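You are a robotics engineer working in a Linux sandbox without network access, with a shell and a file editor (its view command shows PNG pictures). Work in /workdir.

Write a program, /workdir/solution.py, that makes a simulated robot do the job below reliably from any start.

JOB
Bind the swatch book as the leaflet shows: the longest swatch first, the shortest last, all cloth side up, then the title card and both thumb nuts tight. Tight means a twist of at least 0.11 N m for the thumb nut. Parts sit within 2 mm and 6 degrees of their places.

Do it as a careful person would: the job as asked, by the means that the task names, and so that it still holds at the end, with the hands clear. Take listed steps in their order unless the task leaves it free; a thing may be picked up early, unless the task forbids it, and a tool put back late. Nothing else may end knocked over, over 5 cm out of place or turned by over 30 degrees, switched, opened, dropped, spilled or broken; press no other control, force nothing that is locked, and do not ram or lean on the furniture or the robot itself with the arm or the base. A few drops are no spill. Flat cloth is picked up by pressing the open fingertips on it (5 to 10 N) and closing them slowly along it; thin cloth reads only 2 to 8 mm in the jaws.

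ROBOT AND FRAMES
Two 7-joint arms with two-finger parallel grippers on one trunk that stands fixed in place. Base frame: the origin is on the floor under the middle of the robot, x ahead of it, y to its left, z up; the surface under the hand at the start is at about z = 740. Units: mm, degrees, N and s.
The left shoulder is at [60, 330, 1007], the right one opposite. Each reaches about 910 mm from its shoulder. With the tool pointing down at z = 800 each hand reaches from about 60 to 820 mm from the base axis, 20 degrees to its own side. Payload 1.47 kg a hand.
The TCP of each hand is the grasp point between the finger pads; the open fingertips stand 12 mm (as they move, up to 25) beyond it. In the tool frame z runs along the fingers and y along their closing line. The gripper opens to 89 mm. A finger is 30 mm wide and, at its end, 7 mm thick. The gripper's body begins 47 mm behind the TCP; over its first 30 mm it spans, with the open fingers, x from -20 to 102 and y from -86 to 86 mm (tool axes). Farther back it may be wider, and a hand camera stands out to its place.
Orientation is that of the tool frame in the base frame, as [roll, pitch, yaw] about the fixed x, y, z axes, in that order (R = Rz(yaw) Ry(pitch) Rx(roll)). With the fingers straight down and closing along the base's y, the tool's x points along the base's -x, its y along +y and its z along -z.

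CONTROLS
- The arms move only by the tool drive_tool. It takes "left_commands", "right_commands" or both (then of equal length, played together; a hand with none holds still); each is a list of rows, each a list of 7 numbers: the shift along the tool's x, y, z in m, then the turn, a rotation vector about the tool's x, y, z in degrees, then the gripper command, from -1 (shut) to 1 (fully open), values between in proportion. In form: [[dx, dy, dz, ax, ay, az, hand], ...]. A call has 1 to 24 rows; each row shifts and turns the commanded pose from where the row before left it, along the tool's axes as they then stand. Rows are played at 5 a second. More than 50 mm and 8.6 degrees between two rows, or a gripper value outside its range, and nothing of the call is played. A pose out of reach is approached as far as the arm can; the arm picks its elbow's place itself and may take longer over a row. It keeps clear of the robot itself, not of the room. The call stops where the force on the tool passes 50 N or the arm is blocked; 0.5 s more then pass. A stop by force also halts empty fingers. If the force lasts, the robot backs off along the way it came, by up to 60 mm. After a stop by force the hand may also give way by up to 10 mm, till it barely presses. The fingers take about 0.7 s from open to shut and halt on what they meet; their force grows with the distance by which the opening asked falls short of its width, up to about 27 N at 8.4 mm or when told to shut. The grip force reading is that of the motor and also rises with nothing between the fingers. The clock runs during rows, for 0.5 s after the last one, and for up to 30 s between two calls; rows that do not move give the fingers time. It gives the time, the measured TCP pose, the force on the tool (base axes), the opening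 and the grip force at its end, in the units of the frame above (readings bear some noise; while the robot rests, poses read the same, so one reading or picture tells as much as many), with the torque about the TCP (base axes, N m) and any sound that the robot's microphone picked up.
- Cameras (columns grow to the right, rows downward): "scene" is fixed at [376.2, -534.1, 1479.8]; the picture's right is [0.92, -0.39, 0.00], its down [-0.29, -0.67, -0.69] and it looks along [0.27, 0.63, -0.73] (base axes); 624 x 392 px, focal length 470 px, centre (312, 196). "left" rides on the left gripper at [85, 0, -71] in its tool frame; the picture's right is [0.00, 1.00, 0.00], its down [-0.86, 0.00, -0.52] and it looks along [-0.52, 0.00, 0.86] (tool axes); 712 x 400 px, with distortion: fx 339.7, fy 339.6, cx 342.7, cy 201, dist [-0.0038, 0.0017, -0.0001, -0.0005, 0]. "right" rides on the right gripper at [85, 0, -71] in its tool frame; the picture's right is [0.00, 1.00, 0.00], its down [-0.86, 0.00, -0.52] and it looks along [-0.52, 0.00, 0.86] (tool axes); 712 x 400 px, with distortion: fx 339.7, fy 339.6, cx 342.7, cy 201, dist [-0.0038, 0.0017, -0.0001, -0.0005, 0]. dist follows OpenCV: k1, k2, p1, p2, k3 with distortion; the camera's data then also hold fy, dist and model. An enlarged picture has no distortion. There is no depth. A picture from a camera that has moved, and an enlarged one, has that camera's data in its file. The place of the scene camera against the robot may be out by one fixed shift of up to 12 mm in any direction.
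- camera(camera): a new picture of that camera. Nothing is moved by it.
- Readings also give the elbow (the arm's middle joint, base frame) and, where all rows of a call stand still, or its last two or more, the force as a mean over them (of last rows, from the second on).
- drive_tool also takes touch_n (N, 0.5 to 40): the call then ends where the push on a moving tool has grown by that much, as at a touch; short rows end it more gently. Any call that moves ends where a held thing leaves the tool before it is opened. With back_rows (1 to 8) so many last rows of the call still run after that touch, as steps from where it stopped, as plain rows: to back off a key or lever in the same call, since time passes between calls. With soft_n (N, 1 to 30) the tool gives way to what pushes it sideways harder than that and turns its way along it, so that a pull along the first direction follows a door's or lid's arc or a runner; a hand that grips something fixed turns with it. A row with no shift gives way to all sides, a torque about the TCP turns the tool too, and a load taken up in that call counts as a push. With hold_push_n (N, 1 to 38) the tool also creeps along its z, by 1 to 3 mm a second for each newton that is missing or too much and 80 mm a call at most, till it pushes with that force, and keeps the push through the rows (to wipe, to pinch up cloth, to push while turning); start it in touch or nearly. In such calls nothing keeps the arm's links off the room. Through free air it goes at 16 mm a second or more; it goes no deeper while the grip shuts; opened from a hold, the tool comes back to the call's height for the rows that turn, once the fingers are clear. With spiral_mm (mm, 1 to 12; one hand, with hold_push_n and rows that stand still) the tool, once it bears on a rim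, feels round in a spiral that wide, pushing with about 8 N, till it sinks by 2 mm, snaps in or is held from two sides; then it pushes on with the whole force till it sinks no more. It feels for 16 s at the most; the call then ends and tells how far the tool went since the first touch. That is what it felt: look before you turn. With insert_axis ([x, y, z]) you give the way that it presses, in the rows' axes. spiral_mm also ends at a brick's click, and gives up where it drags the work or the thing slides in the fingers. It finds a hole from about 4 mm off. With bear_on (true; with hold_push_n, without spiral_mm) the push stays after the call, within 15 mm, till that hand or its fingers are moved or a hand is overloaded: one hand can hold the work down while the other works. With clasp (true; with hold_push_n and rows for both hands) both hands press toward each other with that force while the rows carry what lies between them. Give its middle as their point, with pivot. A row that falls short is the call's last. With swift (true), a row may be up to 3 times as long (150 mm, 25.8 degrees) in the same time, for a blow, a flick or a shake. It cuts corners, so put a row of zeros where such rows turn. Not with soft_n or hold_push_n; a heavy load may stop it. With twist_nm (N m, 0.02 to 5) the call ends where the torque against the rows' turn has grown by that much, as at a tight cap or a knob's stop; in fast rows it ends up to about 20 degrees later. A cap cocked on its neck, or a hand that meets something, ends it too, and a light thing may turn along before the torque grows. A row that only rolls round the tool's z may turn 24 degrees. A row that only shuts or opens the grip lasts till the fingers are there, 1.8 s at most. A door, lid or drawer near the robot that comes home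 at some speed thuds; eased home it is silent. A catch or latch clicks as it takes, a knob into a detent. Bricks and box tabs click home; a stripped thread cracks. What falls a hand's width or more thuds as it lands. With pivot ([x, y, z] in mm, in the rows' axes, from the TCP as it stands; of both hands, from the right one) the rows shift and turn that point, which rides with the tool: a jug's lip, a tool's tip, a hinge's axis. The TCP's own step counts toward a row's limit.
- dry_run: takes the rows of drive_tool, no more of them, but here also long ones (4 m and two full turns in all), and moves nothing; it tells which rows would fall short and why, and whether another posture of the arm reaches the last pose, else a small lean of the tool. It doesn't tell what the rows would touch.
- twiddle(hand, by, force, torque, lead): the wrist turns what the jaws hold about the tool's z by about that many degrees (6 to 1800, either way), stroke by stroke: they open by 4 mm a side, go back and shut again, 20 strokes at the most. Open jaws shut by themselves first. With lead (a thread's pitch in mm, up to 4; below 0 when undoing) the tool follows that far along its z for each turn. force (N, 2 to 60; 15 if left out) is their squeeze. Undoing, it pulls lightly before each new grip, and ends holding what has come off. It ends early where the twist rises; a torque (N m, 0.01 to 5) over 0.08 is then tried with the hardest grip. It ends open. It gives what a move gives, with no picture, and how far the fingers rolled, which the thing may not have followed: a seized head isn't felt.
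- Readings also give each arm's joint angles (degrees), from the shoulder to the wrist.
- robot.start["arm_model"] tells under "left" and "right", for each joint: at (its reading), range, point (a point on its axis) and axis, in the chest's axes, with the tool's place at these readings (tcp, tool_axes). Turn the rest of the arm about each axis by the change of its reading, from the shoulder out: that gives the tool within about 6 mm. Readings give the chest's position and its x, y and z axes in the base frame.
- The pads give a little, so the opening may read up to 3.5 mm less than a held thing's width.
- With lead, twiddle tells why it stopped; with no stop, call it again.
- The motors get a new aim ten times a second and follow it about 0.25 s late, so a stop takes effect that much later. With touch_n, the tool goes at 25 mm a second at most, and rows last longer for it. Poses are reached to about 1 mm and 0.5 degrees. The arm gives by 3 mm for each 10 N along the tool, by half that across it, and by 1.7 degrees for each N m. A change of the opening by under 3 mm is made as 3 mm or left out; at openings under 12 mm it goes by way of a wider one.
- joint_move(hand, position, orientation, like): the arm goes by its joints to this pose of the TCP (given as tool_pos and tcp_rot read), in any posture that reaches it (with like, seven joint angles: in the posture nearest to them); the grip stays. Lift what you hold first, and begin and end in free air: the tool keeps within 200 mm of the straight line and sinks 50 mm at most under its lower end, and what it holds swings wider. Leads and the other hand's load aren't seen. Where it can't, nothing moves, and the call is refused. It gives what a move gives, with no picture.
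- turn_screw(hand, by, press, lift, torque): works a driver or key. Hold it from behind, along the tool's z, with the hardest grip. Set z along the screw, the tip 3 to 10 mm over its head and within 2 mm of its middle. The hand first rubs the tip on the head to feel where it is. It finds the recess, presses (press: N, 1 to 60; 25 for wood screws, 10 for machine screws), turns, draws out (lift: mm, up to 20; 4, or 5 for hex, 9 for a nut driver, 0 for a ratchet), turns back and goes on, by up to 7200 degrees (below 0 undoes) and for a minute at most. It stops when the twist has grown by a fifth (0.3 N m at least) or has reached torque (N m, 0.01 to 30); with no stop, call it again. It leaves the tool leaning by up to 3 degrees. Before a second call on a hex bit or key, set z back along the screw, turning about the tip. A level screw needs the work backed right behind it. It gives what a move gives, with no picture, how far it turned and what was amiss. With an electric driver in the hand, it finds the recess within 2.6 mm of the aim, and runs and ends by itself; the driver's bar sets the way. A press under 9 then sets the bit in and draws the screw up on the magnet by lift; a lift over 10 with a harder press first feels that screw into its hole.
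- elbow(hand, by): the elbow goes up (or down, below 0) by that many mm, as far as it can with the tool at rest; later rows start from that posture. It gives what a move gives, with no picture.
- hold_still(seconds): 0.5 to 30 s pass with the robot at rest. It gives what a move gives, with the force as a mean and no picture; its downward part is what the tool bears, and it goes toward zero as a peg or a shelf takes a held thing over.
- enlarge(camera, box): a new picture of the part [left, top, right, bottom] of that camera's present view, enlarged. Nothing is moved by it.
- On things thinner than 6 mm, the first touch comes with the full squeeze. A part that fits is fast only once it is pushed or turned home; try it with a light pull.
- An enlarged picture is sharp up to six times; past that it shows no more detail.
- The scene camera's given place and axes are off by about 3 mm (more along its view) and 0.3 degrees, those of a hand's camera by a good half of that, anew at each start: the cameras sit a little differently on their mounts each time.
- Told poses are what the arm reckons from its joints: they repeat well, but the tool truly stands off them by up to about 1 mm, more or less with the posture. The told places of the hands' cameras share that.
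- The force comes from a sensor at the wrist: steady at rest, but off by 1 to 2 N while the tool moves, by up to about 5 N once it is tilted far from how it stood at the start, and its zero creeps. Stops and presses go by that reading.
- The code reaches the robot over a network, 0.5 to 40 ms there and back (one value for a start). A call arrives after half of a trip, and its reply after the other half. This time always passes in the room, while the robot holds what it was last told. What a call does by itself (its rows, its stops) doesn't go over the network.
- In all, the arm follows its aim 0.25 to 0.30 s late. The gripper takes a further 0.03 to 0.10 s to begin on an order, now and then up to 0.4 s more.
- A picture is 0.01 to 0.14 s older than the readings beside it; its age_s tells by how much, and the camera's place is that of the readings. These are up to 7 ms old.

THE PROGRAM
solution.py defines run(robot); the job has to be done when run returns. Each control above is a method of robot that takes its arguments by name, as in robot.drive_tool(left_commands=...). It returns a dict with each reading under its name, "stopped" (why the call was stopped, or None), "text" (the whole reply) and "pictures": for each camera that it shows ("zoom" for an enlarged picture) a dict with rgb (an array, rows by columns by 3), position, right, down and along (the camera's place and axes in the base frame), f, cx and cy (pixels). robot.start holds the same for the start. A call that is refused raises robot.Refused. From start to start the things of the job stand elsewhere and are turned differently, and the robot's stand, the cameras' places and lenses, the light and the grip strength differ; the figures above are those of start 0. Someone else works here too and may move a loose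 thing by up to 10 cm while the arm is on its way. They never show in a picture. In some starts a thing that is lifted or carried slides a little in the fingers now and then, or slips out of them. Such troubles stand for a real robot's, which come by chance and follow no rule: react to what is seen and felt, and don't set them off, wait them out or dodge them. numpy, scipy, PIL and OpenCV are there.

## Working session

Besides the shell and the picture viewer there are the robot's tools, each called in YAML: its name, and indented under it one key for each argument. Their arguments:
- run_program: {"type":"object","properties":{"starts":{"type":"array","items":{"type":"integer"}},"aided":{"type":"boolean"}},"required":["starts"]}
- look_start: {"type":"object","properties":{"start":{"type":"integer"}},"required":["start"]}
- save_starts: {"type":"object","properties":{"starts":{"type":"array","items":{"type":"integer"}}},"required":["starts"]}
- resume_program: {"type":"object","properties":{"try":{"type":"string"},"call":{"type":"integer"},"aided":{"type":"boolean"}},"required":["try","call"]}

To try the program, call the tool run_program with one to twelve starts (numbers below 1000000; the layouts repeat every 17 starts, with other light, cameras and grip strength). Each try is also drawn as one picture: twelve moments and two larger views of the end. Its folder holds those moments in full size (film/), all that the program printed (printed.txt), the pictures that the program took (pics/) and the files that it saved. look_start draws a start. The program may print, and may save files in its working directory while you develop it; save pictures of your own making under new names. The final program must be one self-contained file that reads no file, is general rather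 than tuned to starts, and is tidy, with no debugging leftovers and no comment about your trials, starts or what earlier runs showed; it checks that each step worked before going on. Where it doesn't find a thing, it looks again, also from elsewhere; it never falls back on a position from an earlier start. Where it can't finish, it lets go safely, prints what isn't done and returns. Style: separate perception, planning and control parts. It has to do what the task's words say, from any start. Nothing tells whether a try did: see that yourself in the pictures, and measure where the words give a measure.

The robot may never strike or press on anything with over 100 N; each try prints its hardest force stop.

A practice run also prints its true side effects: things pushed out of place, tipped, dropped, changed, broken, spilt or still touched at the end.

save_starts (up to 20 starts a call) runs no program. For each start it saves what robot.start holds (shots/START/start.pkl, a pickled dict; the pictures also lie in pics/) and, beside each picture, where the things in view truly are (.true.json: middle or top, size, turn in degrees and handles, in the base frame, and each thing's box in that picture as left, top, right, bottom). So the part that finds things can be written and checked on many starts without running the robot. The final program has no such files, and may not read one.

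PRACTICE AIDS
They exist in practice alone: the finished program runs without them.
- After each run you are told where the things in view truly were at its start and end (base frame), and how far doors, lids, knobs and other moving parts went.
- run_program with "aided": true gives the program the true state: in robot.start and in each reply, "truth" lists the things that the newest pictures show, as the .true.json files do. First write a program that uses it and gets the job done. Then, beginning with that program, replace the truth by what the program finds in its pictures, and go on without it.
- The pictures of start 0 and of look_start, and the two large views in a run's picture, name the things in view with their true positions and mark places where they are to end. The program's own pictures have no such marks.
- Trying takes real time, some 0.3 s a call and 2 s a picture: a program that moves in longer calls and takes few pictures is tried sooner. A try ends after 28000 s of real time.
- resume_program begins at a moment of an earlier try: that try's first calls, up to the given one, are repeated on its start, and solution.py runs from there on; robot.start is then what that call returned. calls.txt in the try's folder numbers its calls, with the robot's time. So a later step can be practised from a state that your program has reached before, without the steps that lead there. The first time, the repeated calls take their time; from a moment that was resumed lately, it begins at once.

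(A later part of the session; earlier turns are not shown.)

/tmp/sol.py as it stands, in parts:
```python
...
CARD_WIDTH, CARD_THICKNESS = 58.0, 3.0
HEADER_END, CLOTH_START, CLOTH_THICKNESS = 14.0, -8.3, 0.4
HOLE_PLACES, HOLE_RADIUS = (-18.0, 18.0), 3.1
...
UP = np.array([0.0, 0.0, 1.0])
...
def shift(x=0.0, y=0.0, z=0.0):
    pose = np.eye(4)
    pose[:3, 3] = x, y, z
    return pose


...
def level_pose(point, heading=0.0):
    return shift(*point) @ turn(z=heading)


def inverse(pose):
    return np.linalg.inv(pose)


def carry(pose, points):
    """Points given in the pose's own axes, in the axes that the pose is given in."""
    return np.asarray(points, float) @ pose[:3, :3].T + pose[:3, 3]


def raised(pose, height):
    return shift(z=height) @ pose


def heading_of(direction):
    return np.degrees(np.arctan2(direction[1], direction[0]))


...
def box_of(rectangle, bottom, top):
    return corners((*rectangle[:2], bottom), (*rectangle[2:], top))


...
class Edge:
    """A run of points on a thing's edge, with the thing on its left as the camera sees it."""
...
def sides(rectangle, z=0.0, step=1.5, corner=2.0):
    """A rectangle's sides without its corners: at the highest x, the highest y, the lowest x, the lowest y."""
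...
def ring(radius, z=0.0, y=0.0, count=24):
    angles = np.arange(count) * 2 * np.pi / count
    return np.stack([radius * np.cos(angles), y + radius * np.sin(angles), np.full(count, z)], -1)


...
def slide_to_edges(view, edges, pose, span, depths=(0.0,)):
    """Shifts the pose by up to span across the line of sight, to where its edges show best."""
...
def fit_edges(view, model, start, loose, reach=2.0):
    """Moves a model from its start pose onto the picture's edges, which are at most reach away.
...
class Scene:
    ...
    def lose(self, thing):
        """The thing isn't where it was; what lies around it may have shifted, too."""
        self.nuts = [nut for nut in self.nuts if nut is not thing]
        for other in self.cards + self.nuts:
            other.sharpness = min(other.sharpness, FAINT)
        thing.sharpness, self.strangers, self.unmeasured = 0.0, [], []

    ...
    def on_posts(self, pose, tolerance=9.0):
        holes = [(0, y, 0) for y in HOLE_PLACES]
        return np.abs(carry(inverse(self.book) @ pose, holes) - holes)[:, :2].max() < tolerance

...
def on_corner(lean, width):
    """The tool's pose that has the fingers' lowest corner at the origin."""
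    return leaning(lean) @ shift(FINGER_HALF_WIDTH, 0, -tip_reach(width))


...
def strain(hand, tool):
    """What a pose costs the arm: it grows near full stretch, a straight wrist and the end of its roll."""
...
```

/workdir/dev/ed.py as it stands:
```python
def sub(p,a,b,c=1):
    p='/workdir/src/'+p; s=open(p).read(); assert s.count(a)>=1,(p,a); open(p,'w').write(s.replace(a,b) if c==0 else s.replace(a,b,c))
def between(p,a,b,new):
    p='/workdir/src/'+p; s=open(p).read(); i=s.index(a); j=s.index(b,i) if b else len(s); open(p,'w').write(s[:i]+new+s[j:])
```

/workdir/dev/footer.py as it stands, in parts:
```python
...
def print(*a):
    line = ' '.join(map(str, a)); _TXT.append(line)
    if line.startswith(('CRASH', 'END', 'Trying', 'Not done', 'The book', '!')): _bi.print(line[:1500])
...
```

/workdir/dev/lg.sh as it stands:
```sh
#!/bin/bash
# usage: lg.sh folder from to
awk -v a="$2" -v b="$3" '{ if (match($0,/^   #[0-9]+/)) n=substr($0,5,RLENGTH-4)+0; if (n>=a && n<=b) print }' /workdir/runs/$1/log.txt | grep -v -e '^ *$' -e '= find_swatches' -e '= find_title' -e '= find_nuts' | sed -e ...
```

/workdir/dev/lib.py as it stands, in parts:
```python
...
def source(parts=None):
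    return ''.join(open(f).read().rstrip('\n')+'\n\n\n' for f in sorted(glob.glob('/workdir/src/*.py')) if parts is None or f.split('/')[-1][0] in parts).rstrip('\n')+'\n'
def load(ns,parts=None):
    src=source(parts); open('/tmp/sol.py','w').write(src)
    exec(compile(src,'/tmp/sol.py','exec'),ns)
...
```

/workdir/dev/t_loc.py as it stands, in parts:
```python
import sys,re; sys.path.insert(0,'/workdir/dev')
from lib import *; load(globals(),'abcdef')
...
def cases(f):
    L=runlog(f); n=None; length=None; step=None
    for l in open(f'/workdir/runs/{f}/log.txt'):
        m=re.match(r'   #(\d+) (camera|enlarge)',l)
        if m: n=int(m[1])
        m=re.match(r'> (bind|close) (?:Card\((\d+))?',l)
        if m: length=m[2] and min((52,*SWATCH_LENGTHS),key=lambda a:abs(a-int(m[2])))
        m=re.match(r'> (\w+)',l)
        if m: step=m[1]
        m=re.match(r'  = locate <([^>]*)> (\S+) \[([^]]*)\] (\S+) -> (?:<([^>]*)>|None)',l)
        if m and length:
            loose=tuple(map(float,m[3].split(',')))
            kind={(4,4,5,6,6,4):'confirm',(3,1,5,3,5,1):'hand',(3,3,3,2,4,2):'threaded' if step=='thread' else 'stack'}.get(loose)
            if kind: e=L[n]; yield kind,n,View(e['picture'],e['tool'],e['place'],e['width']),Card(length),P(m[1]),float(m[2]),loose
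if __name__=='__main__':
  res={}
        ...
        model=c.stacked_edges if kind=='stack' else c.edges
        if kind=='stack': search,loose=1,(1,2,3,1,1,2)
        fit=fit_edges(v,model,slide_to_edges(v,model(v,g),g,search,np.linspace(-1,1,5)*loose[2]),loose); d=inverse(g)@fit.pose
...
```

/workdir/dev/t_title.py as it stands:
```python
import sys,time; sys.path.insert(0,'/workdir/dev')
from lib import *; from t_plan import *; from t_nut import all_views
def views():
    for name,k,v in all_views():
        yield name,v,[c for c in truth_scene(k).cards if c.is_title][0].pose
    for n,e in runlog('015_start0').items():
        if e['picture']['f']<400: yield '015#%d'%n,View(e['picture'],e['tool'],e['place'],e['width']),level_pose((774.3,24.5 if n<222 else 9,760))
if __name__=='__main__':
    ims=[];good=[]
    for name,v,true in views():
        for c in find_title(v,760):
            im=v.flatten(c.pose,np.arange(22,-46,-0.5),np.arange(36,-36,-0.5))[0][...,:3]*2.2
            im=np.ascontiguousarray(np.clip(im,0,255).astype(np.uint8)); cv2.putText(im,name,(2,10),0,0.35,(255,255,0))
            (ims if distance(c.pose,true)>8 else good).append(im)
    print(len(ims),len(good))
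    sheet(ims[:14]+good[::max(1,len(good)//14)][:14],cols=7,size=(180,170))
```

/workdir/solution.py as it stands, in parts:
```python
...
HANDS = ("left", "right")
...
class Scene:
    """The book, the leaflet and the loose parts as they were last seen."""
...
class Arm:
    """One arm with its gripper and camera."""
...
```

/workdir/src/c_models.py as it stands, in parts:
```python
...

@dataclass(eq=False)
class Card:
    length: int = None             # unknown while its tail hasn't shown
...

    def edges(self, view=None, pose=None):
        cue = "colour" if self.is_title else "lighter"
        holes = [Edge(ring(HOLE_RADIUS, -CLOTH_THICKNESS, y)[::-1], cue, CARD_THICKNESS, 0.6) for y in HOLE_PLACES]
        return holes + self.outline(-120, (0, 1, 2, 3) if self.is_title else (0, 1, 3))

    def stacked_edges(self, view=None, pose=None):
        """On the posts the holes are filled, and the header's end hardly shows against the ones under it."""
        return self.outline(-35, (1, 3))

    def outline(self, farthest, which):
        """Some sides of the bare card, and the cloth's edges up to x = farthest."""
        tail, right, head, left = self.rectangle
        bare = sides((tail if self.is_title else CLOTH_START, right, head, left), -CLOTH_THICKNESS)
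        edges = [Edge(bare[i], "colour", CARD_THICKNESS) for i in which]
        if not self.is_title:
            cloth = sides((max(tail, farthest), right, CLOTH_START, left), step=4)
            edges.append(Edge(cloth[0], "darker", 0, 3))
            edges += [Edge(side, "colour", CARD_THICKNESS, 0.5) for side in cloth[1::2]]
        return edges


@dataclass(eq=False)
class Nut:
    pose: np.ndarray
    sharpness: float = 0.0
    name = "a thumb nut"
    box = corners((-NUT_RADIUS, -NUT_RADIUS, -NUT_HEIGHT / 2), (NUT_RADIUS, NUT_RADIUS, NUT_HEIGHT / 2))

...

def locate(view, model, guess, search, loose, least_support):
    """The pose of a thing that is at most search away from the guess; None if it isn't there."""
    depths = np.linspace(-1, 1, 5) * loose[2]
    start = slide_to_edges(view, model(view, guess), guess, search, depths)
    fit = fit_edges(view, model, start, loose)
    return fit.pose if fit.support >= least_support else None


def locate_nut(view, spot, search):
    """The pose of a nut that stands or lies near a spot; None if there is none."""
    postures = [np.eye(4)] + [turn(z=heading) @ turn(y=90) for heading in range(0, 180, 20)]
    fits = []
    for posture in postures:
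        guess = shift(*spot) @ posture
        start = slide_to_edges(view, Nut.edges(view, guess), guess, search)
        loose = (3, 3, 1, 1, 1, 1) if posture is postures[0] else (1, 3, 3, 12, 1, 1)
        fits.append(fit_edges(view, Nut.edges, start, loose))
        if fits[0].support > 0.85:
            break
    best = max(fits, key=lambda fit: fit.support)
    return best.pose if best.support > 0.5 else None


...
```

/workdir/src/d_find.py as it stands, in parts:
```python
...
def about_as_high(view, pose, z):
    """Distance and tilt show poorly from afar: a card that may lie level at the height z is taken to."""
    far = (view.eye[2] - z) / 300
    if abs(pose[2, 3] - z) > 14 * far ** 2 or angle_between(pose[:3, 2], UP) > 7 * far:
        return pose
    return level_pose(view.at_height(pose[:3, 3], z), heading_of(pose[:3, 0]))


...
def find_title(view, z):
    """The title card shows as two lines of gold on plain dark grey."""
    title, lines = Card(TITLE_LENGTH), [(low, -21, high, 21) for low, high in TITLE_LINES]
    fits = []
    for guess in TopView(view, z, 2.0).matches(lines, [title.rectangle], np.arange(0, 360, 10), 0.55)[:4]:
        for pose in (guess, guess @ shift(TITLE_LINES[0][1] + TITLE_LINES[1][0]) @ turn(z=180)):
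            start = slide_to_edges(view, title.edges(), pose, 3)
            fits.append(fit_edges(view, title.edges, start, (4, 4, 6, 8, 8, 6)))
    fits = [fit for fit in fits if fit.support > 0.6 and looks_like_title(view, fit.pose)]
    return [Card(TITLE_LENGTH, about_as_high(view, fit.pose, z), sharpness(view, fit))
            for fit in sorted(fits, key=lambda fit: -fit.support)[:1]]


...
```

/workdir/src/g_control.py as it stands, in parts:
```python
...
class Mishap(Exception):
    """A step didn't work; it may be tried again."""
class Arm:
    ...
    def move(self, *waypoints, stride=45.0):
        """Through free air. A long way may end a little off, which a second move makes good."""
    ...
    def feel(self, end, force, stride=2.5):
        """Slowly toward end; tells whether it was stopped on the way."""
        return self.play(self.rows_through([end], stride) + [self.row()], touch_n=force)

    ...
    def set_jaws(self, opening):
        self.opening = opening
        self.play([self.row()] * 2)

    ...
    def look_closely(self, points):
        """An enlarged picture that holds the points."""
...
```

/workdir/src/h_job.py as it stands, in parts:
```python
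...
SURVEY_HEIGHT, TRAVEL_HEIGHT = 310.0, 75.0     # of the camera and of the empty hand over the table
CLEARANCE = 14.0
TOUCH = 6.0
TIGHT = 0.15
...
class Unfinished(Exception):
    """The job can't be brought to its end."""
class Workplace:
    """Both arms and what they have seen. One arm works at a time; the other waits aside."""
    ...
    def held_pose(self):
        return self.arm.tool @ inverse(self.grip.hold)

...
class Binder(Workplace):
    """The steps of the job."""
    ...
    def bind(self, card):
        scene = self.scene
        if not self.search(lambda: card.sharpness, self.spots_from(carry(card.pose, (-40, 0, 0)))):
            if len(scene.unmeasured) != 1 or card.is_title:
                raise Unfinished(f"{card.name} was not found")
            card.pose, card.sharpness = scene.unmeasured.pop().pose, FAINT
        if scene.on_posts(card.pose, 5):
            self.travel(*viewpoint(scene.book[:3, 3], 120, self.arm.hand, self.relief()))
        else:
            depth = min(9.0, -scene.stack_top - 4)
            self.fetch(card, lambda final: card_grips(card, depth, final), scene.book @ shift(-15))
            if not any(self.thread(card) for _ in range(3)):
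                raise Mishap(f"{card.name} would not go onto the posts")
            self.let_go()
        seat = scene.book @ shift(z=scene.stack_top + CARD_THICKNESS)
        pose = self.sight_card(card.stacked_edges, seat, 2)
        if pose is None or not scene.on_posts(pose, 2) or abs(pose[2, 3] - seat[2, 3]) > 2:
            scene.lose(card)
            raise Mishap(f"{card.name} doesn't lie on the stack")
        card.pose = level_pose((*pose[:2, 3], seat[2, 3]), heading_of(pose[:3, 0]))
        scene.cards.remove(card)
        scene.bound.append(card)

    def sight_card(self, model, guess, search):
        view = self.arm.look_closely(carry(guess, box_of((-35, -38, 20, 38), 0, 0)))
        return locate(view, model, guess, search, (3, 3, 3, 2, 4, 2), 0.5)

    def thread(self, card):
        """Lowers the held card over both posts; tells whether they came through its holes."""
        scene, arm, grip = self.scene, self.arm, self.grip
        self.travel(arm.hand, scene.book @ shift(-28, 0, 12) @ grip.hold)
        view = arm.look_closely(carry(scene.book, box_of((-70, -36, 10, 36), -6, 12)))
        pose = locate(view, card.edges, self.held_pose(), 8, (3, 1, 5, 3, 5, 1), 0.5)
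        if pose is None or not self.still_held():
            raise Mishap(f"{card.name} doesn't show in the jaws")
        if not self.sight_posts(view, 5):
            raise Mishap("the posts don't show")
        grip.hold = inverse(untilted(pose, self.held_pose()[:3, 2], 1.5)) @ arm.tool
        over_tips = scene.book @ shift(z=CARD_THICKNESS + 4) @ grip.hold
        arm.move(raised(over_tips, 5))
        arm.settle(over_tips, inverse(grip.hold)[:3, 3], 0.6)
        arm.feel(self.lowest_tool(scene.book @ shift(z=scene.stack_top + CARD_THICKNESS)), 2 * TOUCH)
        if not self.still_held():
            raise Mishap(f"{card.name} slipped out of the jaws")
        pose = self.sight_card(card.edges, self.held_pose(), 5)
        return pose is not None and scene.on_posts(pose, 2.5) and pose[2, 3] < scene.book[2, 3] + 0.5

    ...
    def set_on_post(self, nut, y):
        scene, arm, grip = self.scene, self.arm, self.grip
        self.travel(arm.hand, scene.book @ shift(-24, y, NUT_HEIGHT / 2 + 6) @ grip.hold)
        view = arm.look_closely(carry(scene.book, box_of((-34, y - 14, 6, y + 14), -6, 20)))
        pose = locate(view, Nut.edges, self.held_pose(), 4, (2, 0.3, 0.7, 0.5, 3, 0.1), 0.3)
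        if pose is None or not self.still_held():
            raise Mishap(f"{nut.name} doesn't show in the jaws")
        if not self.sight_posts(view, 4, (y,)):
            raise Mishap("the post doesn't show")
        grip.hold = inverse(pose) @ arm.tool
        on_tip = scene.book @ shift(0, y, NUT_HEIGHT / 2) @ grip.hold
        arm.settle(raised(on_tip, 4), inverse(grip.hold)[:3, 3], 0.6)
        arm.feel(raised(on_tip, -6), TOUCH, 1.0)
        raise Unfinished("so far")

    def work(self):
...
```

View /workdir/pics/m.png

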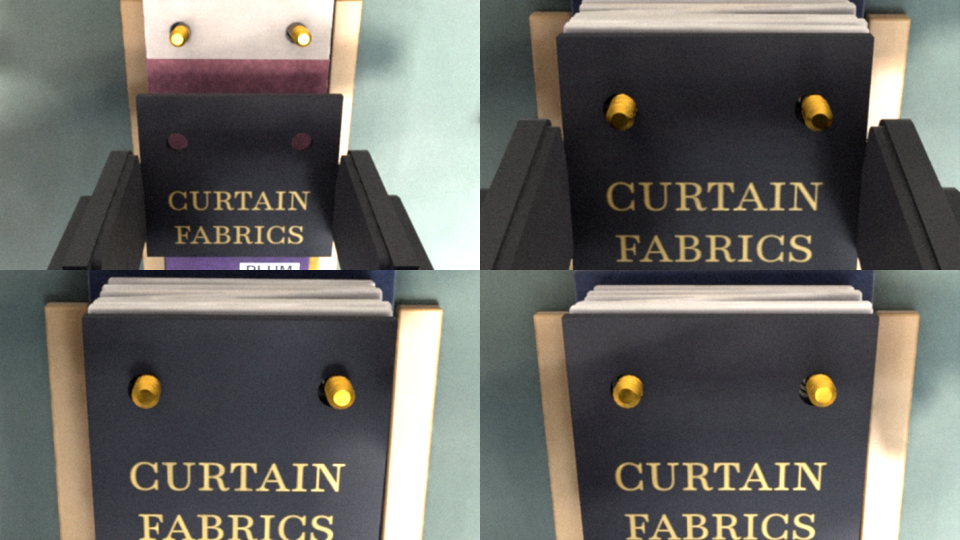

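```bash
cd /workdir && python - <<'E'
import sys; sys.path.insert(0,'/workdir/dev')
from ed import *
between('c_models.py','    def edges(self, view=None, pose=None):\n        cue','@dataclass(eq=False)\nclass Nut','''    def edges(self, view=None, pose=None):
        cue = "colour" if self.is_title else "lighter"
        holes = [Edge(ring(HOLE_RADIUS, -CLOTH_THICKNESS, y)[::-1], cue, CARD_THICKNESS, 0.6) for y in HOLE_PLACES]
        return holes + (self.title_edges(view, pose) if self.is_title else self.swatch_edges(-120))

    def stacked_edges(self, view, pose):
        """On the posts the holes are filled, and the header's end hardly shows against the ones under it."""
        return (self.title_edges(view, pose) if self.is_title else self.swatch_edges(-35))[1:]

    def swatch_edges(self, farthest):
        """The header's end and sides, and the cloth's edges as far as x = farthest."""
        tail, right, head, left = self.rectangle
        header = sides((CLOTH_START, right, head, left), -CLOTH_THICKNESS)
        cloth = sides((max(tail, farthest), right, CLOTH_START, left), step=4)
        return ([Edge(header[i], "colour", CARD_THICKNESS) for i in (0, 1, 3)] + [Edge(cloth[0], "darker", 0, 3)]
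                + [Edge(side, "colour", CARD_THICKNESS, 0.5) for side in cloth[1::2]])

    def title_edges(self, view, pose):
        """The title card is black all over: where a side face shows, its foot is the edge that is seen."""
        eye, edges = carry(inverse(pose), view.eye), []
        for side in sides(self.rectangle, -CLOTH_THICKNESS):
            face_shows = np.cross(side[-1] - side[0], eye - side[0])[2] < 0
            edges.append(Edge(side - face_shows * (CARD_THICKNESS - CLOTH_THICKNESS) * UP, "colour"))
        return edges


''')
between('c_models.py','def locate(view','def locate_nut','''def locate(view, model, guess, search, loose, least_support):
    """The pose of a thing that is at most search away from the guess; None if it isn't there."""
    def merit(fit):
        drift = (inverse(guess) @ fit.pose)[:3, 3]
        return fit.support - 0.01 * np.sum((drift / np.maximum(loose[:3], 1)) ** 2)

    edges, depths = model(view, guess), np.linspace(-1, 1, 5) * loose[2] if loose[2] > 1 else (0.0,)
    starts = [guess] + [slide_to_edges(view, edges, guess, search, (depth,)) for depth in depths]
    fit = max((fit_edges(view, model, start, loose) for start in starts), key=merit)
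    return fit.pose if fit.support >= least_support else None


''')
sub('d_find.py','title.edges(), pose','title.edges(view, pose), pose')
sub('d_find.py','> 7 * far:','> 10 * far:')
p='h_job.py'
between(p,'        seat = scene.book @ shift(z=scene.stack_top + CARD_THICKNESS)\n','    def thread(','''        seat = scene.book @ shift(z=scene.stack_top + CARD_THICKNESS)
        pose = self.sight_card(card.stacked_edges, seat, 2)
        if pose is not None and scene.on_posts(pose, 4) and 1.5 < pose[2, 3] - seat[2, 3] < 1 - scene.stack_top:
            self.press_home(seat)
            pose = self.sight_card(card.stacked_edges, seat, 2)
        if pose is None or not scene.on_posts(pose, 4) or abs(pose[2, 3] - seat[2, 3]) > 2:
            scene.lose(card)
            raise Mishap(f"{card.name} doesn't lie on the stack")
        card.pose = level_pose(seat[:3, 3], heading_of(pose[:3, 0]))
        scene.cards.remove(card)
        scene.bound.append(card)

    def sight_card(self, model, guess, search):
        view = self.arm.look_closely(carry(guess, box_of((-42, -38, 20, 38), 0, 0)))
        return locate(view, model, guess, search, (2, 2, 4, 2, 3, 2), 0.5)

    def press_home(self, seat):
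        """Presses a card that hangs on the posts down, with the shut fingertips between them."""
        arm, lookout = self.arm, self.arm.tool
        tools = [seat @ shift(-2) @ on_corner(lean, 0) for lean in (10, 20, 30, 40)]
        tool = min(tools, key=lambda tool: strain(arm.hand, tool))
        over_tips = raised(tool, self.scene.book[2, 3] - seat[2, 3] + 8)
        arm.set_jaws(0)
        arm.move(raised(over_tips, 10), over_tips)
        arm.feel(raised(tool, -5), 2 * TOUCH)
        arm.move(over_tips, lookout)

''')
sub(p,'return pose is not None and scene.on_posts(pose, 2.5) and pose[2, 3] < scene.book[2, 3] + 0.5','return pose is not None and scene.on_posts(pose, 4) and pose[2, 3] < scene.book[2, 3] - 0.5')
E
sed -i 's/^        fit=fit_edges(v,model,slide.*$/        S=[]; globals()["fit_edges"]=lambda *a:(S.append(_fe(*a)),S[-1])[1]; p=locate(v,model,g,search,loose,0); fit=[s for s in S if s.pose is p][0]; d=inverse(g)@fit.pose/; s/^if __name__/_fe=fit_edges\nif __name__/; s/search,loose=1,(1,2,3,1,1,2)/search=2\n        if kind in("stack","threaded"): loose=(2,2,4,2,3,2)/; s/(3,3,3,2,4,2):/(2,2,4,2,3,2):"threaded" if step=="thread" else "stack",(3,3,3,2,4,2):/' dev/t_loc.py
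time python dev/t_loc.py 015_start0 016_start0 016_start4 | grep -v -e '#19[0-9] 52' -e '#2[0-2][0-9] 52' -e '#2[4-6][0-9] 52' | cut -c1-140; python dev/t_title.py
```

```text
confirm 55 median [ 0.99 -0.02 -0.11  0.12 -0.07  0.1  -0.05] mad [0.01 0.31 0.36 0.28 0.46 0.9  0.17]
    015.0#75 166 [ 1.    0.4   0.77 -6.9   0.13  3.65 -0.03]
    015.0#189 52 [  0.95   0.39  -5.91 -11.87  -6.44   1.04  -0.8 ]
    015.0#232 52 [ 0.82 -1.78 -1.63 -5.51  2.75 -2.18  2.48]
    016.0#189 52 [ 0.68 -2.66 -0.77  2.06 -2.4  -1.38  0.68]
    016.4#277 52 [ 0.79 -0.05  1.53  3.59 -2.99 -3.73  0.62]
hand 37 median [ 0.96 -0.2  -0.02 -0.15  0.06 -0.48  0.02] mad [0.03 0.25 0.1  0.22 0.58 0.49 0.17]
    016.0#33 198 [ 0.91  0.65 -0.01  2.21 -0.58 -2.44  0.11]
    016.0#160 70 [ 0.88 -0.19 -0.32 -2.25  0.31  1.29 -0.07]
    016.4#59 166 [ 0.86 -1.06  0.09  0.31  1.06 -3.01  0.05]
    016.4#74 150 [ 0.97 -0.11 -0.79 -0.73 -2.74  3.28 -1.3 ]
    016.4#123 102 [ 0.84 -0.23 -0.05  0.07  0.64 -5.54 -0.2 ]
    016.4#151 86 [ 0.69 -0.12 -0.03 -0.01 -0.15 -1.11  0.11]
    016.4#230 52 [ 0.96 -0.38 -0.07 -3.15  0.06  3.07 -0.12]
threaded 37 median [ 0.85  0.03  0.02 -0.08  0.08  0.36 -0.05] mad [0.04 0.11 0.06 0.27 0.31 0.63 0.12]
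    016.0#38 198 [ 0.86 -0.95 -0.1   5.78  0.76 -7.11 -0.22]
    016.0#112 118 [ 0.67  0.07 -0.04 -0.04 -0.27  0.24  0.07]
    016.0#144 86 [ 0.84  2.08 -1.03  3.32  0.08 -0.27 -0.02]
    016.0#150 86 [ 0.8   2.57 -1.16  4.21  0.11 -0.78 -0.16]
    016.0#164 70 [ 0.91 -0.57  0.34 -1.43  0.33  3.27 -0.05]
    016.4#63 166 [ 0.64  0.06 -0.02  1.12 -0.16 -2.25 -0.06]
    016.4#142 86 [ 0.81  2.9  -1.41  3.98 -0.12 -1.02 -0.13]
    016.4#149 86 [ 0.81  2.89 -1.33  4.06 -0.17 -0.9   0.21]
    016.4#173 86 [ 0.62  0.05 -0.03 -0.21  0.56  0.28 -0.05]
    016.4#180 86 [ 0.64  0.09  0.07 -0.13  0.68  0.63 -0.03]
    016.4#188 86 [ 0.66  0.03  0.09 -0.08  0.63  0.33 -0.04]
    016.4#205 86 [ 0.7   0.05  0.04 -0.14  0.84  0.22 -0.15]
    016.4#234 52 [ 0.53 -1.27  1.39 -3.68 -1.15  1.36 -0.5 ]
stack 31 median [ 1.   -0.09  0.26  0.33  0.07  0.57 -0.18] mad [0.   0.23 0.29 0.21 0.08 0.21 0.26]
    016.0#153 86 [ 0.99  0.45 -0.12  0.41  2.12  3.96 -1.12]
    016.4#237 52 [ 0.89  1.89  0.42  4.19  0.03 -1.25  0.18]
0 40
real	0m27.478s
user	0m27.523s
sys	0m0.098s
```

```bash
cd /workdir && python - <<'E'
import sys; sys.path.insert(0,'/workdir/dev')
from ed import *
between('c_models.py','def locate(view','def locate_nut','''def locate(view, model, guess, search, loose, least_support):
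    """The pose of a thing that is at most search away from the guess; None if it isn't there."""
    def drift(pose):
        return (inverse(guess) @ pose)[:3, 3]

    edges, spread = model(view, guess), np.maximum(loose[:3], 0.3)
    depths = np.linspace(-1, 1, 5) * spread[2] if spread[2] > 1 else (0.0,)
    drifts = [np.zeros(3)] + [drift(slide_to_edges(view, edges, guess, search, (depth,))) for depth in depths]
    fits = [fit_edges(view, model, guess @ shift(*np.clip(start, -3 * np.array(loose[:3]), 3 * np.array(loose[:3]))), loose)
            for start in drifts]
    fit = max(fits, key=lambda fit: fit.support - 0.01 * np.sum((drift(fit.pose) / spread) ** 2))
    return fit.pose if fit.support >= least_support else None


''')
p='h_job.py'
sub(p,'def sight_card(self, model, guess, search):','def sight_card(self, model, guess, loose):')
sub(p,'return locate(view, model, guess, search, (2, 2, 4, 2, 3, 2), 0.5)','return locate(view, model, guess, 3, loose, 0.45)')
sub(p,'self.sight_card(card.stacked_edges, seat, 2)','self.sight_card(card.stacked_edges, seat, ON_STACK)',0)
sub(p,'self.sight_card(card.edges, self.held_pose(), 5)','self.sight_card(card.edges, self.held_pose(), IN_JAWS)')
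sub(p,'8, (3, 1, 5, 3, 5, 1), 0.5)','8, IN_JAWS, 0.5)')
sub(p,'CLEARANCE = 14.0','IN_JAWS, ON_STACK = (3, 0.3, 5, 2, 5, 1), (1, 1, 4, 1.5, 2, 2)                  # how loosely a card\'s pose is known\nCLEARANCE = 14.0')
sub(p,'''        arm.feel(raised(on_tip, -6), TOUCH, 1.0)
        raise Unfinished("so far")
''','''        arm.feel(raised(on_tip, -6), TOUCH / 2, 1.0)
        self.tighten(nut, y)

    def tighten(self, nut, y):
        for _ in range(4):
            self.arm.readings = self.arm.robot.twiddle(hand=self.arm.hand, by=1800, lead=0.8, torque=TIGHT)
        raise Unfinished("so far")
''')
E
sed -i 's/if kind in("stack","threaded"): loose=(2,2,4,2,3,2)/loose={"stack":(1,1,4,1.5,2,2),"confirm":loose}.get(kind,(3,.3,5,2,5,1)); search={"stack":3,"threaded":3}.get(kind,search)/' dev/t_loc.py
python dev/t_loc.py 015_start0 016_start0 016_start4 | grep -v -e '#19[0-9] 52' -e '#2[0-2][0-9] 52' -e '#2[4-6][0-9] 52' | sed -n '/^hand/,$p' | cut -c1-140
cat >> dev/footer.py <<'E'
import copy as _cp
_STATES = {}
def _plain(o):
    if isinstance(o, (Card, Nut)): return (type(o).__name__, _cp.deepcopy(vars(o)))
    return [_plain(a) for a in o] if isinstance(o, list) else _cp.deepcopy(o)
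def _rich(o):
    if isinstance(o, tuple) and len(o) == 2 and o[0] in ('Card', 'Nut'): return globals()[o[0]](**o[1])
    return [_rich(a) for a in o] if isinstance(o, list) else o
def _light(r): return {k: v for k, v in r.items() if k not in ('pictures', 'text', 'truth')}
def _snapshot(b):
    _STATES[_S['n']] = dict(scene={k: _plain(v) for k, v in vars(b.scene).items()}, hand=b.arm.hand,
        arms={h: {k: (_light(v) if k == 'readings' else {a: c for a, c in v.items() if a != 'rgb'} if k == 'lens' else _cp.deepcopy(v)) for k, v in vars(a).items() if k != 'robot'} for h, a in b.arms.items()})
    print('STATE', _S['n'])
def _restore(b, robot, st, n):
    b.scene = Scene(); vars(b.scene).update({k: _rich(v) for k, v in st['scene'].items()})
    b.arms = {h: Arm.__new__(Arm) for h in HANDS}
    for h, a in b.arms.items(): vars(a).update(st['arms'][h]); a.robot = robot
    b.arm = b.arms[st['hand']]; b.held = b.grip = None; _S['b'] = b; _S['n'] = n
_persist = Binder.persist
def _ps(s, *a): _snapshot(s); return _persist(s, *a)
Binder.persist = _ps
_run2 = run
def run(robot):
    _run2(robot); _pk.dump(_STATES, open('states.pkl', 'wb'))
E
cat > dev/build.py <<'E'
import sys,pickle,base64,zlib; sys.path.insert(0,'/workdir/dev')
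from lib import source
src=source()
if 'final' not in sys.argv: src+=open('/workdir/dev/footer.py').read()
if 'resume' in sys.argv:
    i=sys.argv.index('resume'); f,n=sys.argv[i+1],int(sys.argv[i+2]); S=pickle.load(open(f'/workdir/runs/{f}/states.pkl','rb'))
    n=max(k for k in S if k<=n); print('resume from call',n,'of',sorted(S))
    src+='\nimport base64,zlib\n_ST=_pk.loads(zlib.decompress(base64.b64decode(%r)))\n'%base64.b64encode(zlib.compress(pickle.dumps(S[n])))
    src+='Workplace.__init__=lambda s,robot:_restore(s,robot,_ST,%d)\nWorkplace.prepare=Workplace.survey=lambda s:None\n'%n
for a in sys.argv[1:]:
    if a.endswith('.py'): src+='\n'+open(a).read()
compile(src,'solution.py','exec')
open('/workdir/solution.py','w').write(src); print(len(src.split('\n')),'lines')
E
python dev/build.py
```

```text
hand 37 median [ 0.95 -0.19  0.02 -0.16 -0.17 -0.32  0.09] mad [0.03 0.28 0.09 0.23 0.81 0.54 0.28]
    016.0#33 198 [ 0.91  0.65 -0.02  2.2  -0.51 -2.45  0.09]
    016.0#160 70 [ 0.91 -0.19 -0.21 -2.26 -0.32  1.31  0.16]
    016.4#74 150 [ 0.96 -0.11 -0.73 -0.73 -3.05  3.22 -1.25]
    016.4#123 102 [ 0.85  0.16 -0.01  0.73 -0.88 -5.28  0.71]
    016.4#230 52 [ 0.96 -0.38 -0.07 -3.15  0.05  3.07 -0.11]
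threaded 37 median [ 0.85  0.02  0.03 -0.07  0.33  0.35 -0.07] mad [0.05 0.11 0.07 0.24 0.57 0.61 0.14]
    016.0#38 198 [ 0.87 -1.03  0.02  5.75  0.   -8.13  0.03]
    016.0#112 118 [ 0.67  0.08 -0.   -0.03 -0.47  0.33  0.16]
    016.0#144 86 [ 0.83  1.98 -0.95  3.28 -0.39 -1.02  0.25]
    016.0#150 86 [ 0.66  0.16  0.17 -0.01 -0.41  1.03  0.14]
    016.0#164 70 [ 0.9  -0.56  0.3  -1.42  0.63  3.62 -0.14]
    016.4#63 166 [ 0.7   0.09 -0.1   1.14  0.28 -2.17 -0.29]
    016.4#142 86 [ 0.68 -0.05  0.01 -0.11 -0.31  0.21  0.04]
    016.4#149 86 [ 0.61 -0.06  0.06  0.01 -0.31  0.09  0.33]
    016.4#173 86 [ 0.62  0.06 -0.08 -0.19  0.82  0.26 -0.2 ]
    016.4#180 86 [ 0.64  0.13  0.   -0.11  1.03  0.93 -0.25]
    016.4#188 86 [ 0.66  0.02  0.05 -0.07  0.86  0.24 -0.18]
    016.4#205 86 [ 0.69  0.04  0.06 -0.16  0.72  0.21 -0.07]
    016.4#234 52 [ 0.63 -1.61  0.93 -3.54  1.9   2.57 -0.32]
stack 31 median [ 1.   -0.08  0.27  0.29  0.09  0.47 -0.17] mad [0.   0.19 0.29 0.18 0.08 0.15 0.23]
    016.0#183 52 [ 0.89  2.28  0.13  0.59  0.14  0.78 -0.38]
    016.4#237 52 [ 0.89  2.24  0.4   4.12  0.21 -0.93  0.2 ]
1653 lines
```

run_program:
  starts: [4,0]
  aided: true

```text
start 4: the program ran to its end; ended at 407 s after 195 calls; force stops 0; side effects: none; picture: runs/017_start4/film.png
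truly, at the start (base frame, mm): red swatch middle [584.0, -18.0, 758.0], turned -88.0 degrees; green swatch middle [592.0, 476.0, 758.0], turned -91.0 degrees; cream swatch middle [590.0, 294.0, 758.0], turned -89.0 degrees; blue swatch middle [578.0, -197.0, 758.0], turned -88.0 degrees; yellow swatch middle [576.0, 75.0, 758.0], turned -91.0 degrees; purple swatch middle [574.0, 564.0, 758.0], turned -89.0 degrees; teal swatch middle [572.0, -107.0, 758.0], turned -88.0 degrees; orange swatch middle [525.0, 385.0, 758.0], turned -91.0 degrees; pink swatch middle [663.0, 384.0, 758.0], turned -89.0 degrees; title card middle [712.0, 74.0, 758.0], turned -90.0 degrees; thumb nut middle [653.0, -118.0, 756.0], turned 166.0 degrees; thumb nut middle [667.0, -293.0, 747.0], turned 70.0 degrees; book back middle [578.0, 184.0, 770.0], turned -90.0 degrees; swatch work board middle [609.0, 184.0, 748.0], turned -90.0 degrees; swatch book leaflet middle [873.0, 170.0, 873.0], turned -90.0 degrees
truly, at the end (base frame, mm): red swatch middle [578.0, 185.0, 754.0], turned -91.0 degrees; green swatch middle [586.0, 185.0, 757.0], turned -91.0 degrees; cream swatch middle [594.0, 184.0, 760.0], turned -91.0 degrees; blue swatch middle [602.0, 183.0, 763.0], turned -90.0 degrees; yellow swatch middle [610.0, 184.0, 766.0], turned -90.0 degrees; purple swatch middle [618.0, 184.0, 769.0], turned -90.0 degrees; teal swatch middle [626.0, 184.0, 772.0], turned -90.0 degrees; orange swatch middle [634.0, 184.0, 775.0], turned -90.0 degrees; pink swatch middle [642.0, 184.0, 778.0], turned -88.0 degrees; title card middle [652.0, 184.0, 781.0], turned -88.0 degrees; thumb nut middle [663.0, 166.0, 790.0], turned 138.0 degrees; thumb nut middle [667.0, -293.0, 747.0], turned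 70.0 degrees; swatch work board middle [609.0, 184.0, 748.0], turned -90.0 degrees; book back middle [577.0, 184.0, 770.0], turned -90.0 degrees; swatch book leaflet middle [873.0, 170.0, 873.0], turned -90.0 degrees
Not done: so far.
END 195 calls

start 0: the program ran to its end; ended at 118 s after 76 calls; force stops 0; side effects: none; picture: runs/017_start0/film.png
truly, at the start (base frame, mm): red swatch middle [634.0, -68.0, 758.0], turned -88.0 degrees; green swatch middle [642.0, 426.0, 758.0], turned -91.0 degrees; cream swatch middle [640.0, 244.0, 758.0], turned -89.0 degrees; blue swatch middle [628.0, -247.0, 758.0], turned -88.0 degrees; yellow swatch middle [626.0, 25.0, 758.0], turned -91.0 degrees; purple swatch middle [624.0, 514.0, 758.0], turned -89.0 degrees; teal swatch middle [622.0, -157.0, 758.0], turned -88.0 degrees; orange swatch middle [575.0, 335.0, 758.0], turned -91.0 degrees; pink swatch middle [713.0, 334.0, 758.0], turned -89.0 degrees; title card middle [762.0, 24.0, 758.0], turned -90.0 degrees; thumb nut middle [750.0, -123.0, 756.0], turned -96.0 degrees; thumb nut middle [765.0, -22.0, 756.0], turned 91.0 degrees; book back middle [628.0, 134.0, 770.0], turned -90.0 degrees; swatch work board middle [659.0, 134.0, 748.0], turned -90.0 degrees
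truly, at the end (base frame, mm): red swatch middle [603.0, -39.0, 756.0], turned -88.0 degrees; green swatch middle [642.0, 426.0, 758.0], turned -91.0 degrees; cream swatch middle [640.0, 244.0, 758.0], turned -89.0 degrees; blue swatch middle [628.0, -247.0, 758.0], turned -88.0 degrees; yellow swatch middle [626.0, 25.0, 758.0], turned -91.0 degrees; purple swatch middle [624.0, 514.0, 758.0], turned -89.0 degrees; teal swatch middle [622.0, -157.0, 758.0], turned -88.0 degrees; pink swatch middle [713.0, 334.0, 758.0], turned -89.0 degrees; title card middle [762.0, 24.0, 758.0], turned -90.0 degrees; thumb nut middle [750.0, -123.0, 756.0], turned -96.0 degrees; thumb nut middle [765.0, -22.0, 756.0], turned 91.0 degrees; book back middle [628.0, 134.0, 770.0], turned -90.0 degrees; swatch work board middle [659.0, 134.0, 748.0], turned -90.0 degrees; swatch book leaflet middle [932.0, 146.0, 873.0], turned -91.0 degrees
Trying again: the left hand was stopped: stopped in row 5 (left hand): the held thing left the tool; the commanded pose is now the measured one.
Trying again: the 198 mm swatch is no longer where it was.
Trying again: the 198 mm swatch is no longer where it was.
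Trying again: the 198 mm swatch is no longer where it was.
Trying again: the 198 mm swatch is no longer where it was.
Trying again: the 198 mm swatch is no longer where it was.
Trying again: the 198 mm swatch is no longer where it was.
Trying again: the 198 mm swatch is no longer where it was.
Not done: the 198 mm swatch is no longer where it was.
END 76 calls
```

```bash
cd /workdir; dev/lg.sh 017_start4 177 200 420; echo; grep -v '^ *$' runs/017_start0/log.txt | awk '/Trying again: the left/{f=1} f' | sed -e 's/drive_tool //; s/ q6 \[[^]]*\]//' | grep -v find_nuts | grep -v find_title | cut -c1-330 | sed -n '6,30p'
```

```text
   #177 left {'touch_n': 6.0} t228.8 [655.6, -119.0, 779.9] [180.0, -15.2, -40.0] F [-0.1, 0.0, 0.7] w 30.7  
   #178 left 2 t229.9 [655.7, -118.9, 779.8] [180.0, -15.2, -40.0] F [0.0, 0.0, 0.4] w 16.0  
> put_down <633.50 -65.26 756.12|0.0 0.0 -45.0>
   #179 left 5 t231.5 [634.6, -66.3, 789.9] [179.9, -14.9, -45.0] F [-0.1, 0.3, 0.0] w 16.0  
   #180 left {'touch_n': 3.0} t233.3 [635.3, -67.6, 779.6] [-180.0, -15.3, -45.0] F [-0.5, -0.4, 1.6] w 16.0  
> let_go 
   #181 left 2 t234.4 [635.3, -67.3, 779.3] [-180.0, -15.3, -45.1] F [-0.1, 0.1, 0.2] w 31.2  
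   #182 left 2 t235.4 [635.4, -67.3, 819.3] [-180.0, -15.4, -45.0] F [0.1, 0.2, 0.2] w 31.2  
  = choose_grip [[0, <663.70 166.72 797.64|0.0 0.0 -0.0>]] left -> Grip(left tool<633.50 -65.26 778.26|180.0 0.0 20.0> d10.0 o31 c1.6 goal<663.70 166.72 797.64|0.0 0.0 -0.0>) (0.0s)
   #183 left 11 t238.2 [633.3, -65.3, 833.1] [-179.7, 0.0, 19.8] F [0.0, 0.2, 0.4] w 88.8  
   #184 camera {'camera': 'left'}
> confirm Nut(<633.50 -65.26 756.12|0.0 0.0 0.0>) .
  = locate_nut 9 -> <633.75 -64.84 756.17|-0.3 -0.0 0.0> (0.0s)
  = choose_grip [[0, <663.70 166.72 797.64|0.0 0.0 -0.0>]] left -> Grip(left tool<633.75 -64.84 778.32|180.0 0.0 20.0> d10.0 o31 c1.6 goal<663.70 166.72 797.64|0.0 0.0 -0.0>) (0.0s)
> pick_up Nut(<633.75 -64.84 756.17|0.0 0.0 0.0>) Grip(left tool<633.75 -64.84 778.32|180.0 0.0 20.0> d10.0 o31 c1.6 goal<663.70 166.72 797.64|0.0 0.0 -0.0>)
   #185 left 3 t239.6 [633.4, -65.3, 791.7] [-180.0, 0.4, 20.0] F [0.3, 0.1, 0.5] w 30.7  
   #186 left {'touch_n': 6.0} t241.6 [634.4, -63.9, 778.7] [179.9, -0.3, 20.0] F [0.0, 0.5, 0.1] w 30.7  
   #187 left 2 t242.7 [634.4, -63.9, 778.7] [179.9, -0.3, 20.0] F [-0.1, 0.5, 0.3] w 16.8  
> set_on_post Nut(<633.75 -64.84 756.17|0.0 0.0 0.0>) -18.00
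   #188 left 10 t245.3 [639.3, 166.7, 826.1] [-179.9, -0.1, 0.2] F [0.0, 0.4, -0.1] w 16.8  
   #189 enlarge {'camera': 'left', 'box': [227, 170, 461, 301]}
  = locate <639.34 166.74 803.57|0.1 -0.1 0.2> 4 [2, 0.30, 0.70, 0.50, 3, 0.10] 0.30 -> <638.71 166.64 804.29|0.2 0.2 0.2> (0.0s)
    support 0.76
  = locate <663.71 184.72 790.64|0.0 0.0 -0.0> 4 [3, 3, 0.01, 0.01, 0.01, 0.01] 0.50 -> <663.97 184.52 790.64|-0.0 0.0 -0.0> (0.0s)
    support 0.99
   #190 left 3 t246.6 [664.0, 166.4, 823.3] [179.9, -0.5, -0.3] F [-0.1, 0.2, 0.1] w 16.8  
   #191 left {'touch_n': 3.0} t249.1 [664.2, 166.5, 816.9] [179.8, -0.2, 0.1] F [0.3, 1.0, 0.7] w 16.8 STOP row 10 (left hand): the force on the tool changed by as much as was asked
> tighten Nut(<633.75 -64.84 756.17|0.0 0.0 0.0>) -18.00
   #192 twiddle left {'hand': 'left', 'by': 1800, 'lead': 0.8, 'torque': 0.15} t309.5 [663.6, 166.5, 814.0] [179.5, 0.0, 169.2] F [-0.2, 0.4, 0.2] w 25.9  ['fingers rolled: 1090.0', 'strokes: 7']
   #193 twiddle left {'hand': 'left', 'by': 1800, 'lead': 0.8, 'torque': 0.15} t385.9 [663.6, 165.9, 810.9] [-180.0, 0.4, -145.7] F [-0.2, 0.0, 0.1] w 24.8 the twist at the wrist rose to the torque asked for ['fingers rolled: 1042.0', 'strokes: 8']
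   #194 twiddle left {'hand': 'left', 'by': 1800, 'lead': 0.8, 'torque': 0.15} t396.8 [663.7, 166.4, 810.7] [180.0, 0.5, -150.1] F [-0.3, 0.2, 0.4] w 24.8 the twist at the wrist rose to the torque asked for ['fingers rolled: 1.0', 'strokes: 2']
   #195 twiddle left {'hand': 'left', 'by': 1800, 'lead': 0.8, 'torque': 0.15} t407.3 [663.8, 166.1, 810.6] [-180.0, 0.5, -153.7] F [-0.3, 0.4, 0.7] w 24.8 the twist at the wrist rose to the torque asked for ['fingers rolled: 1.0', 'strokes: 2']
Not done: so far.

   #35 left 5 t56.4 [621.0, 135.5, 953.5] [179.8, -20.1, 0.2] F [0.5, 0.5, 0.5] w 88.8  
   #36 camera {'camera': 'left'}
  = locate <715.11 134.58 790.26|0.0 0.0 0.0> 5 [5, 5, 0.20, 0.10, 0.10, 3] 0.75 -> <715.12 134.90 790.02|0.0 -0.1 0.1> (0.0s)
    support 1.00
  = find_book 739.76 -> <715.12 134.90 790.02|0.0 -0.1 0.1> (0.3s)
> bind Card(198 <687.84 27.68 783.32|0.1 0.1 0.7>)
> search . .
   #37 left 5 t58.3 [624.9, 25.8, 954.8] [-180.0, -19.8, -0.3] F [0.4, 0.5, 0.3] w 88.8  
   #38 camera {'camera': 'left'}
  = find_swatches 759.76 -> [Card(102 <659.86 -155.41 759.76|0.0 0.0 1.3>), Card(134 <679.55 24.93 759.76|0.0 0.0 -0.8>), Card(150 <689.99 -245.25 759.76|0.0 0.0 1.5>), Card(166 <709.25 245.09 759.76|0.0 0.0 0.5>), Card(198 <688.51 -33.95 759.76|0.0 0.0 2.1>), Card(None <774.54 25.13 759.76|0.0 0.0 179.7>)] (0.4s)
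  = search  -> True (1.1s)
  = choose_grip [[0, <699.07 134.79 790.26|0.0 0.0 0.2>]] left -> None (0.1s)
  = choose_grip left -> Grip(left tool<524.85 -40.09 775.13|180.0 -12.0 2.1> d8.7 o72 c12.8 goal<445.05 -240.88 742.76|0.0 0.0 -89.8>) (0.7s)
   #39 left 6 t62.1 [524.5, -38.9, 829.8] [-179.8, -12.3, 2.3] F [0.4, 0.2, 0.4] w 88.8  
   #40 camera {'camera': 'left'}
> confirm Card(198 <688.51 -33.95 759.76|0.0 0.0 2.1>) .
  = locate <688.51 -33.95 759.76|0.0 0.0 2.1> 9 [4, 4, 5, 6, 6, 4] 0.65 -> None (0.2s)
    support 0.13
  = find_swatches 759.76 -> [] (0.0s)
Trying again: the 198 mm swatch is no longer where it was.
> recover 
   #41 left 8 t65.0 [623.0, 134.6, 953.8] [179.9, -19.5, 0.1] F [0.3, 0.4, 0.5] w 88.8  
   #42 camera {'camera': 'left'}
  = locate <714.46 133.82 790.26|0.0 0.0 0.0> 5 [5, 5, 0.20, 0.10, 0.10, 3] 0.75 -> <715.17 135.14 790.02|0.0 -0.1 0.1> (0.0s)
    support 1.00
```

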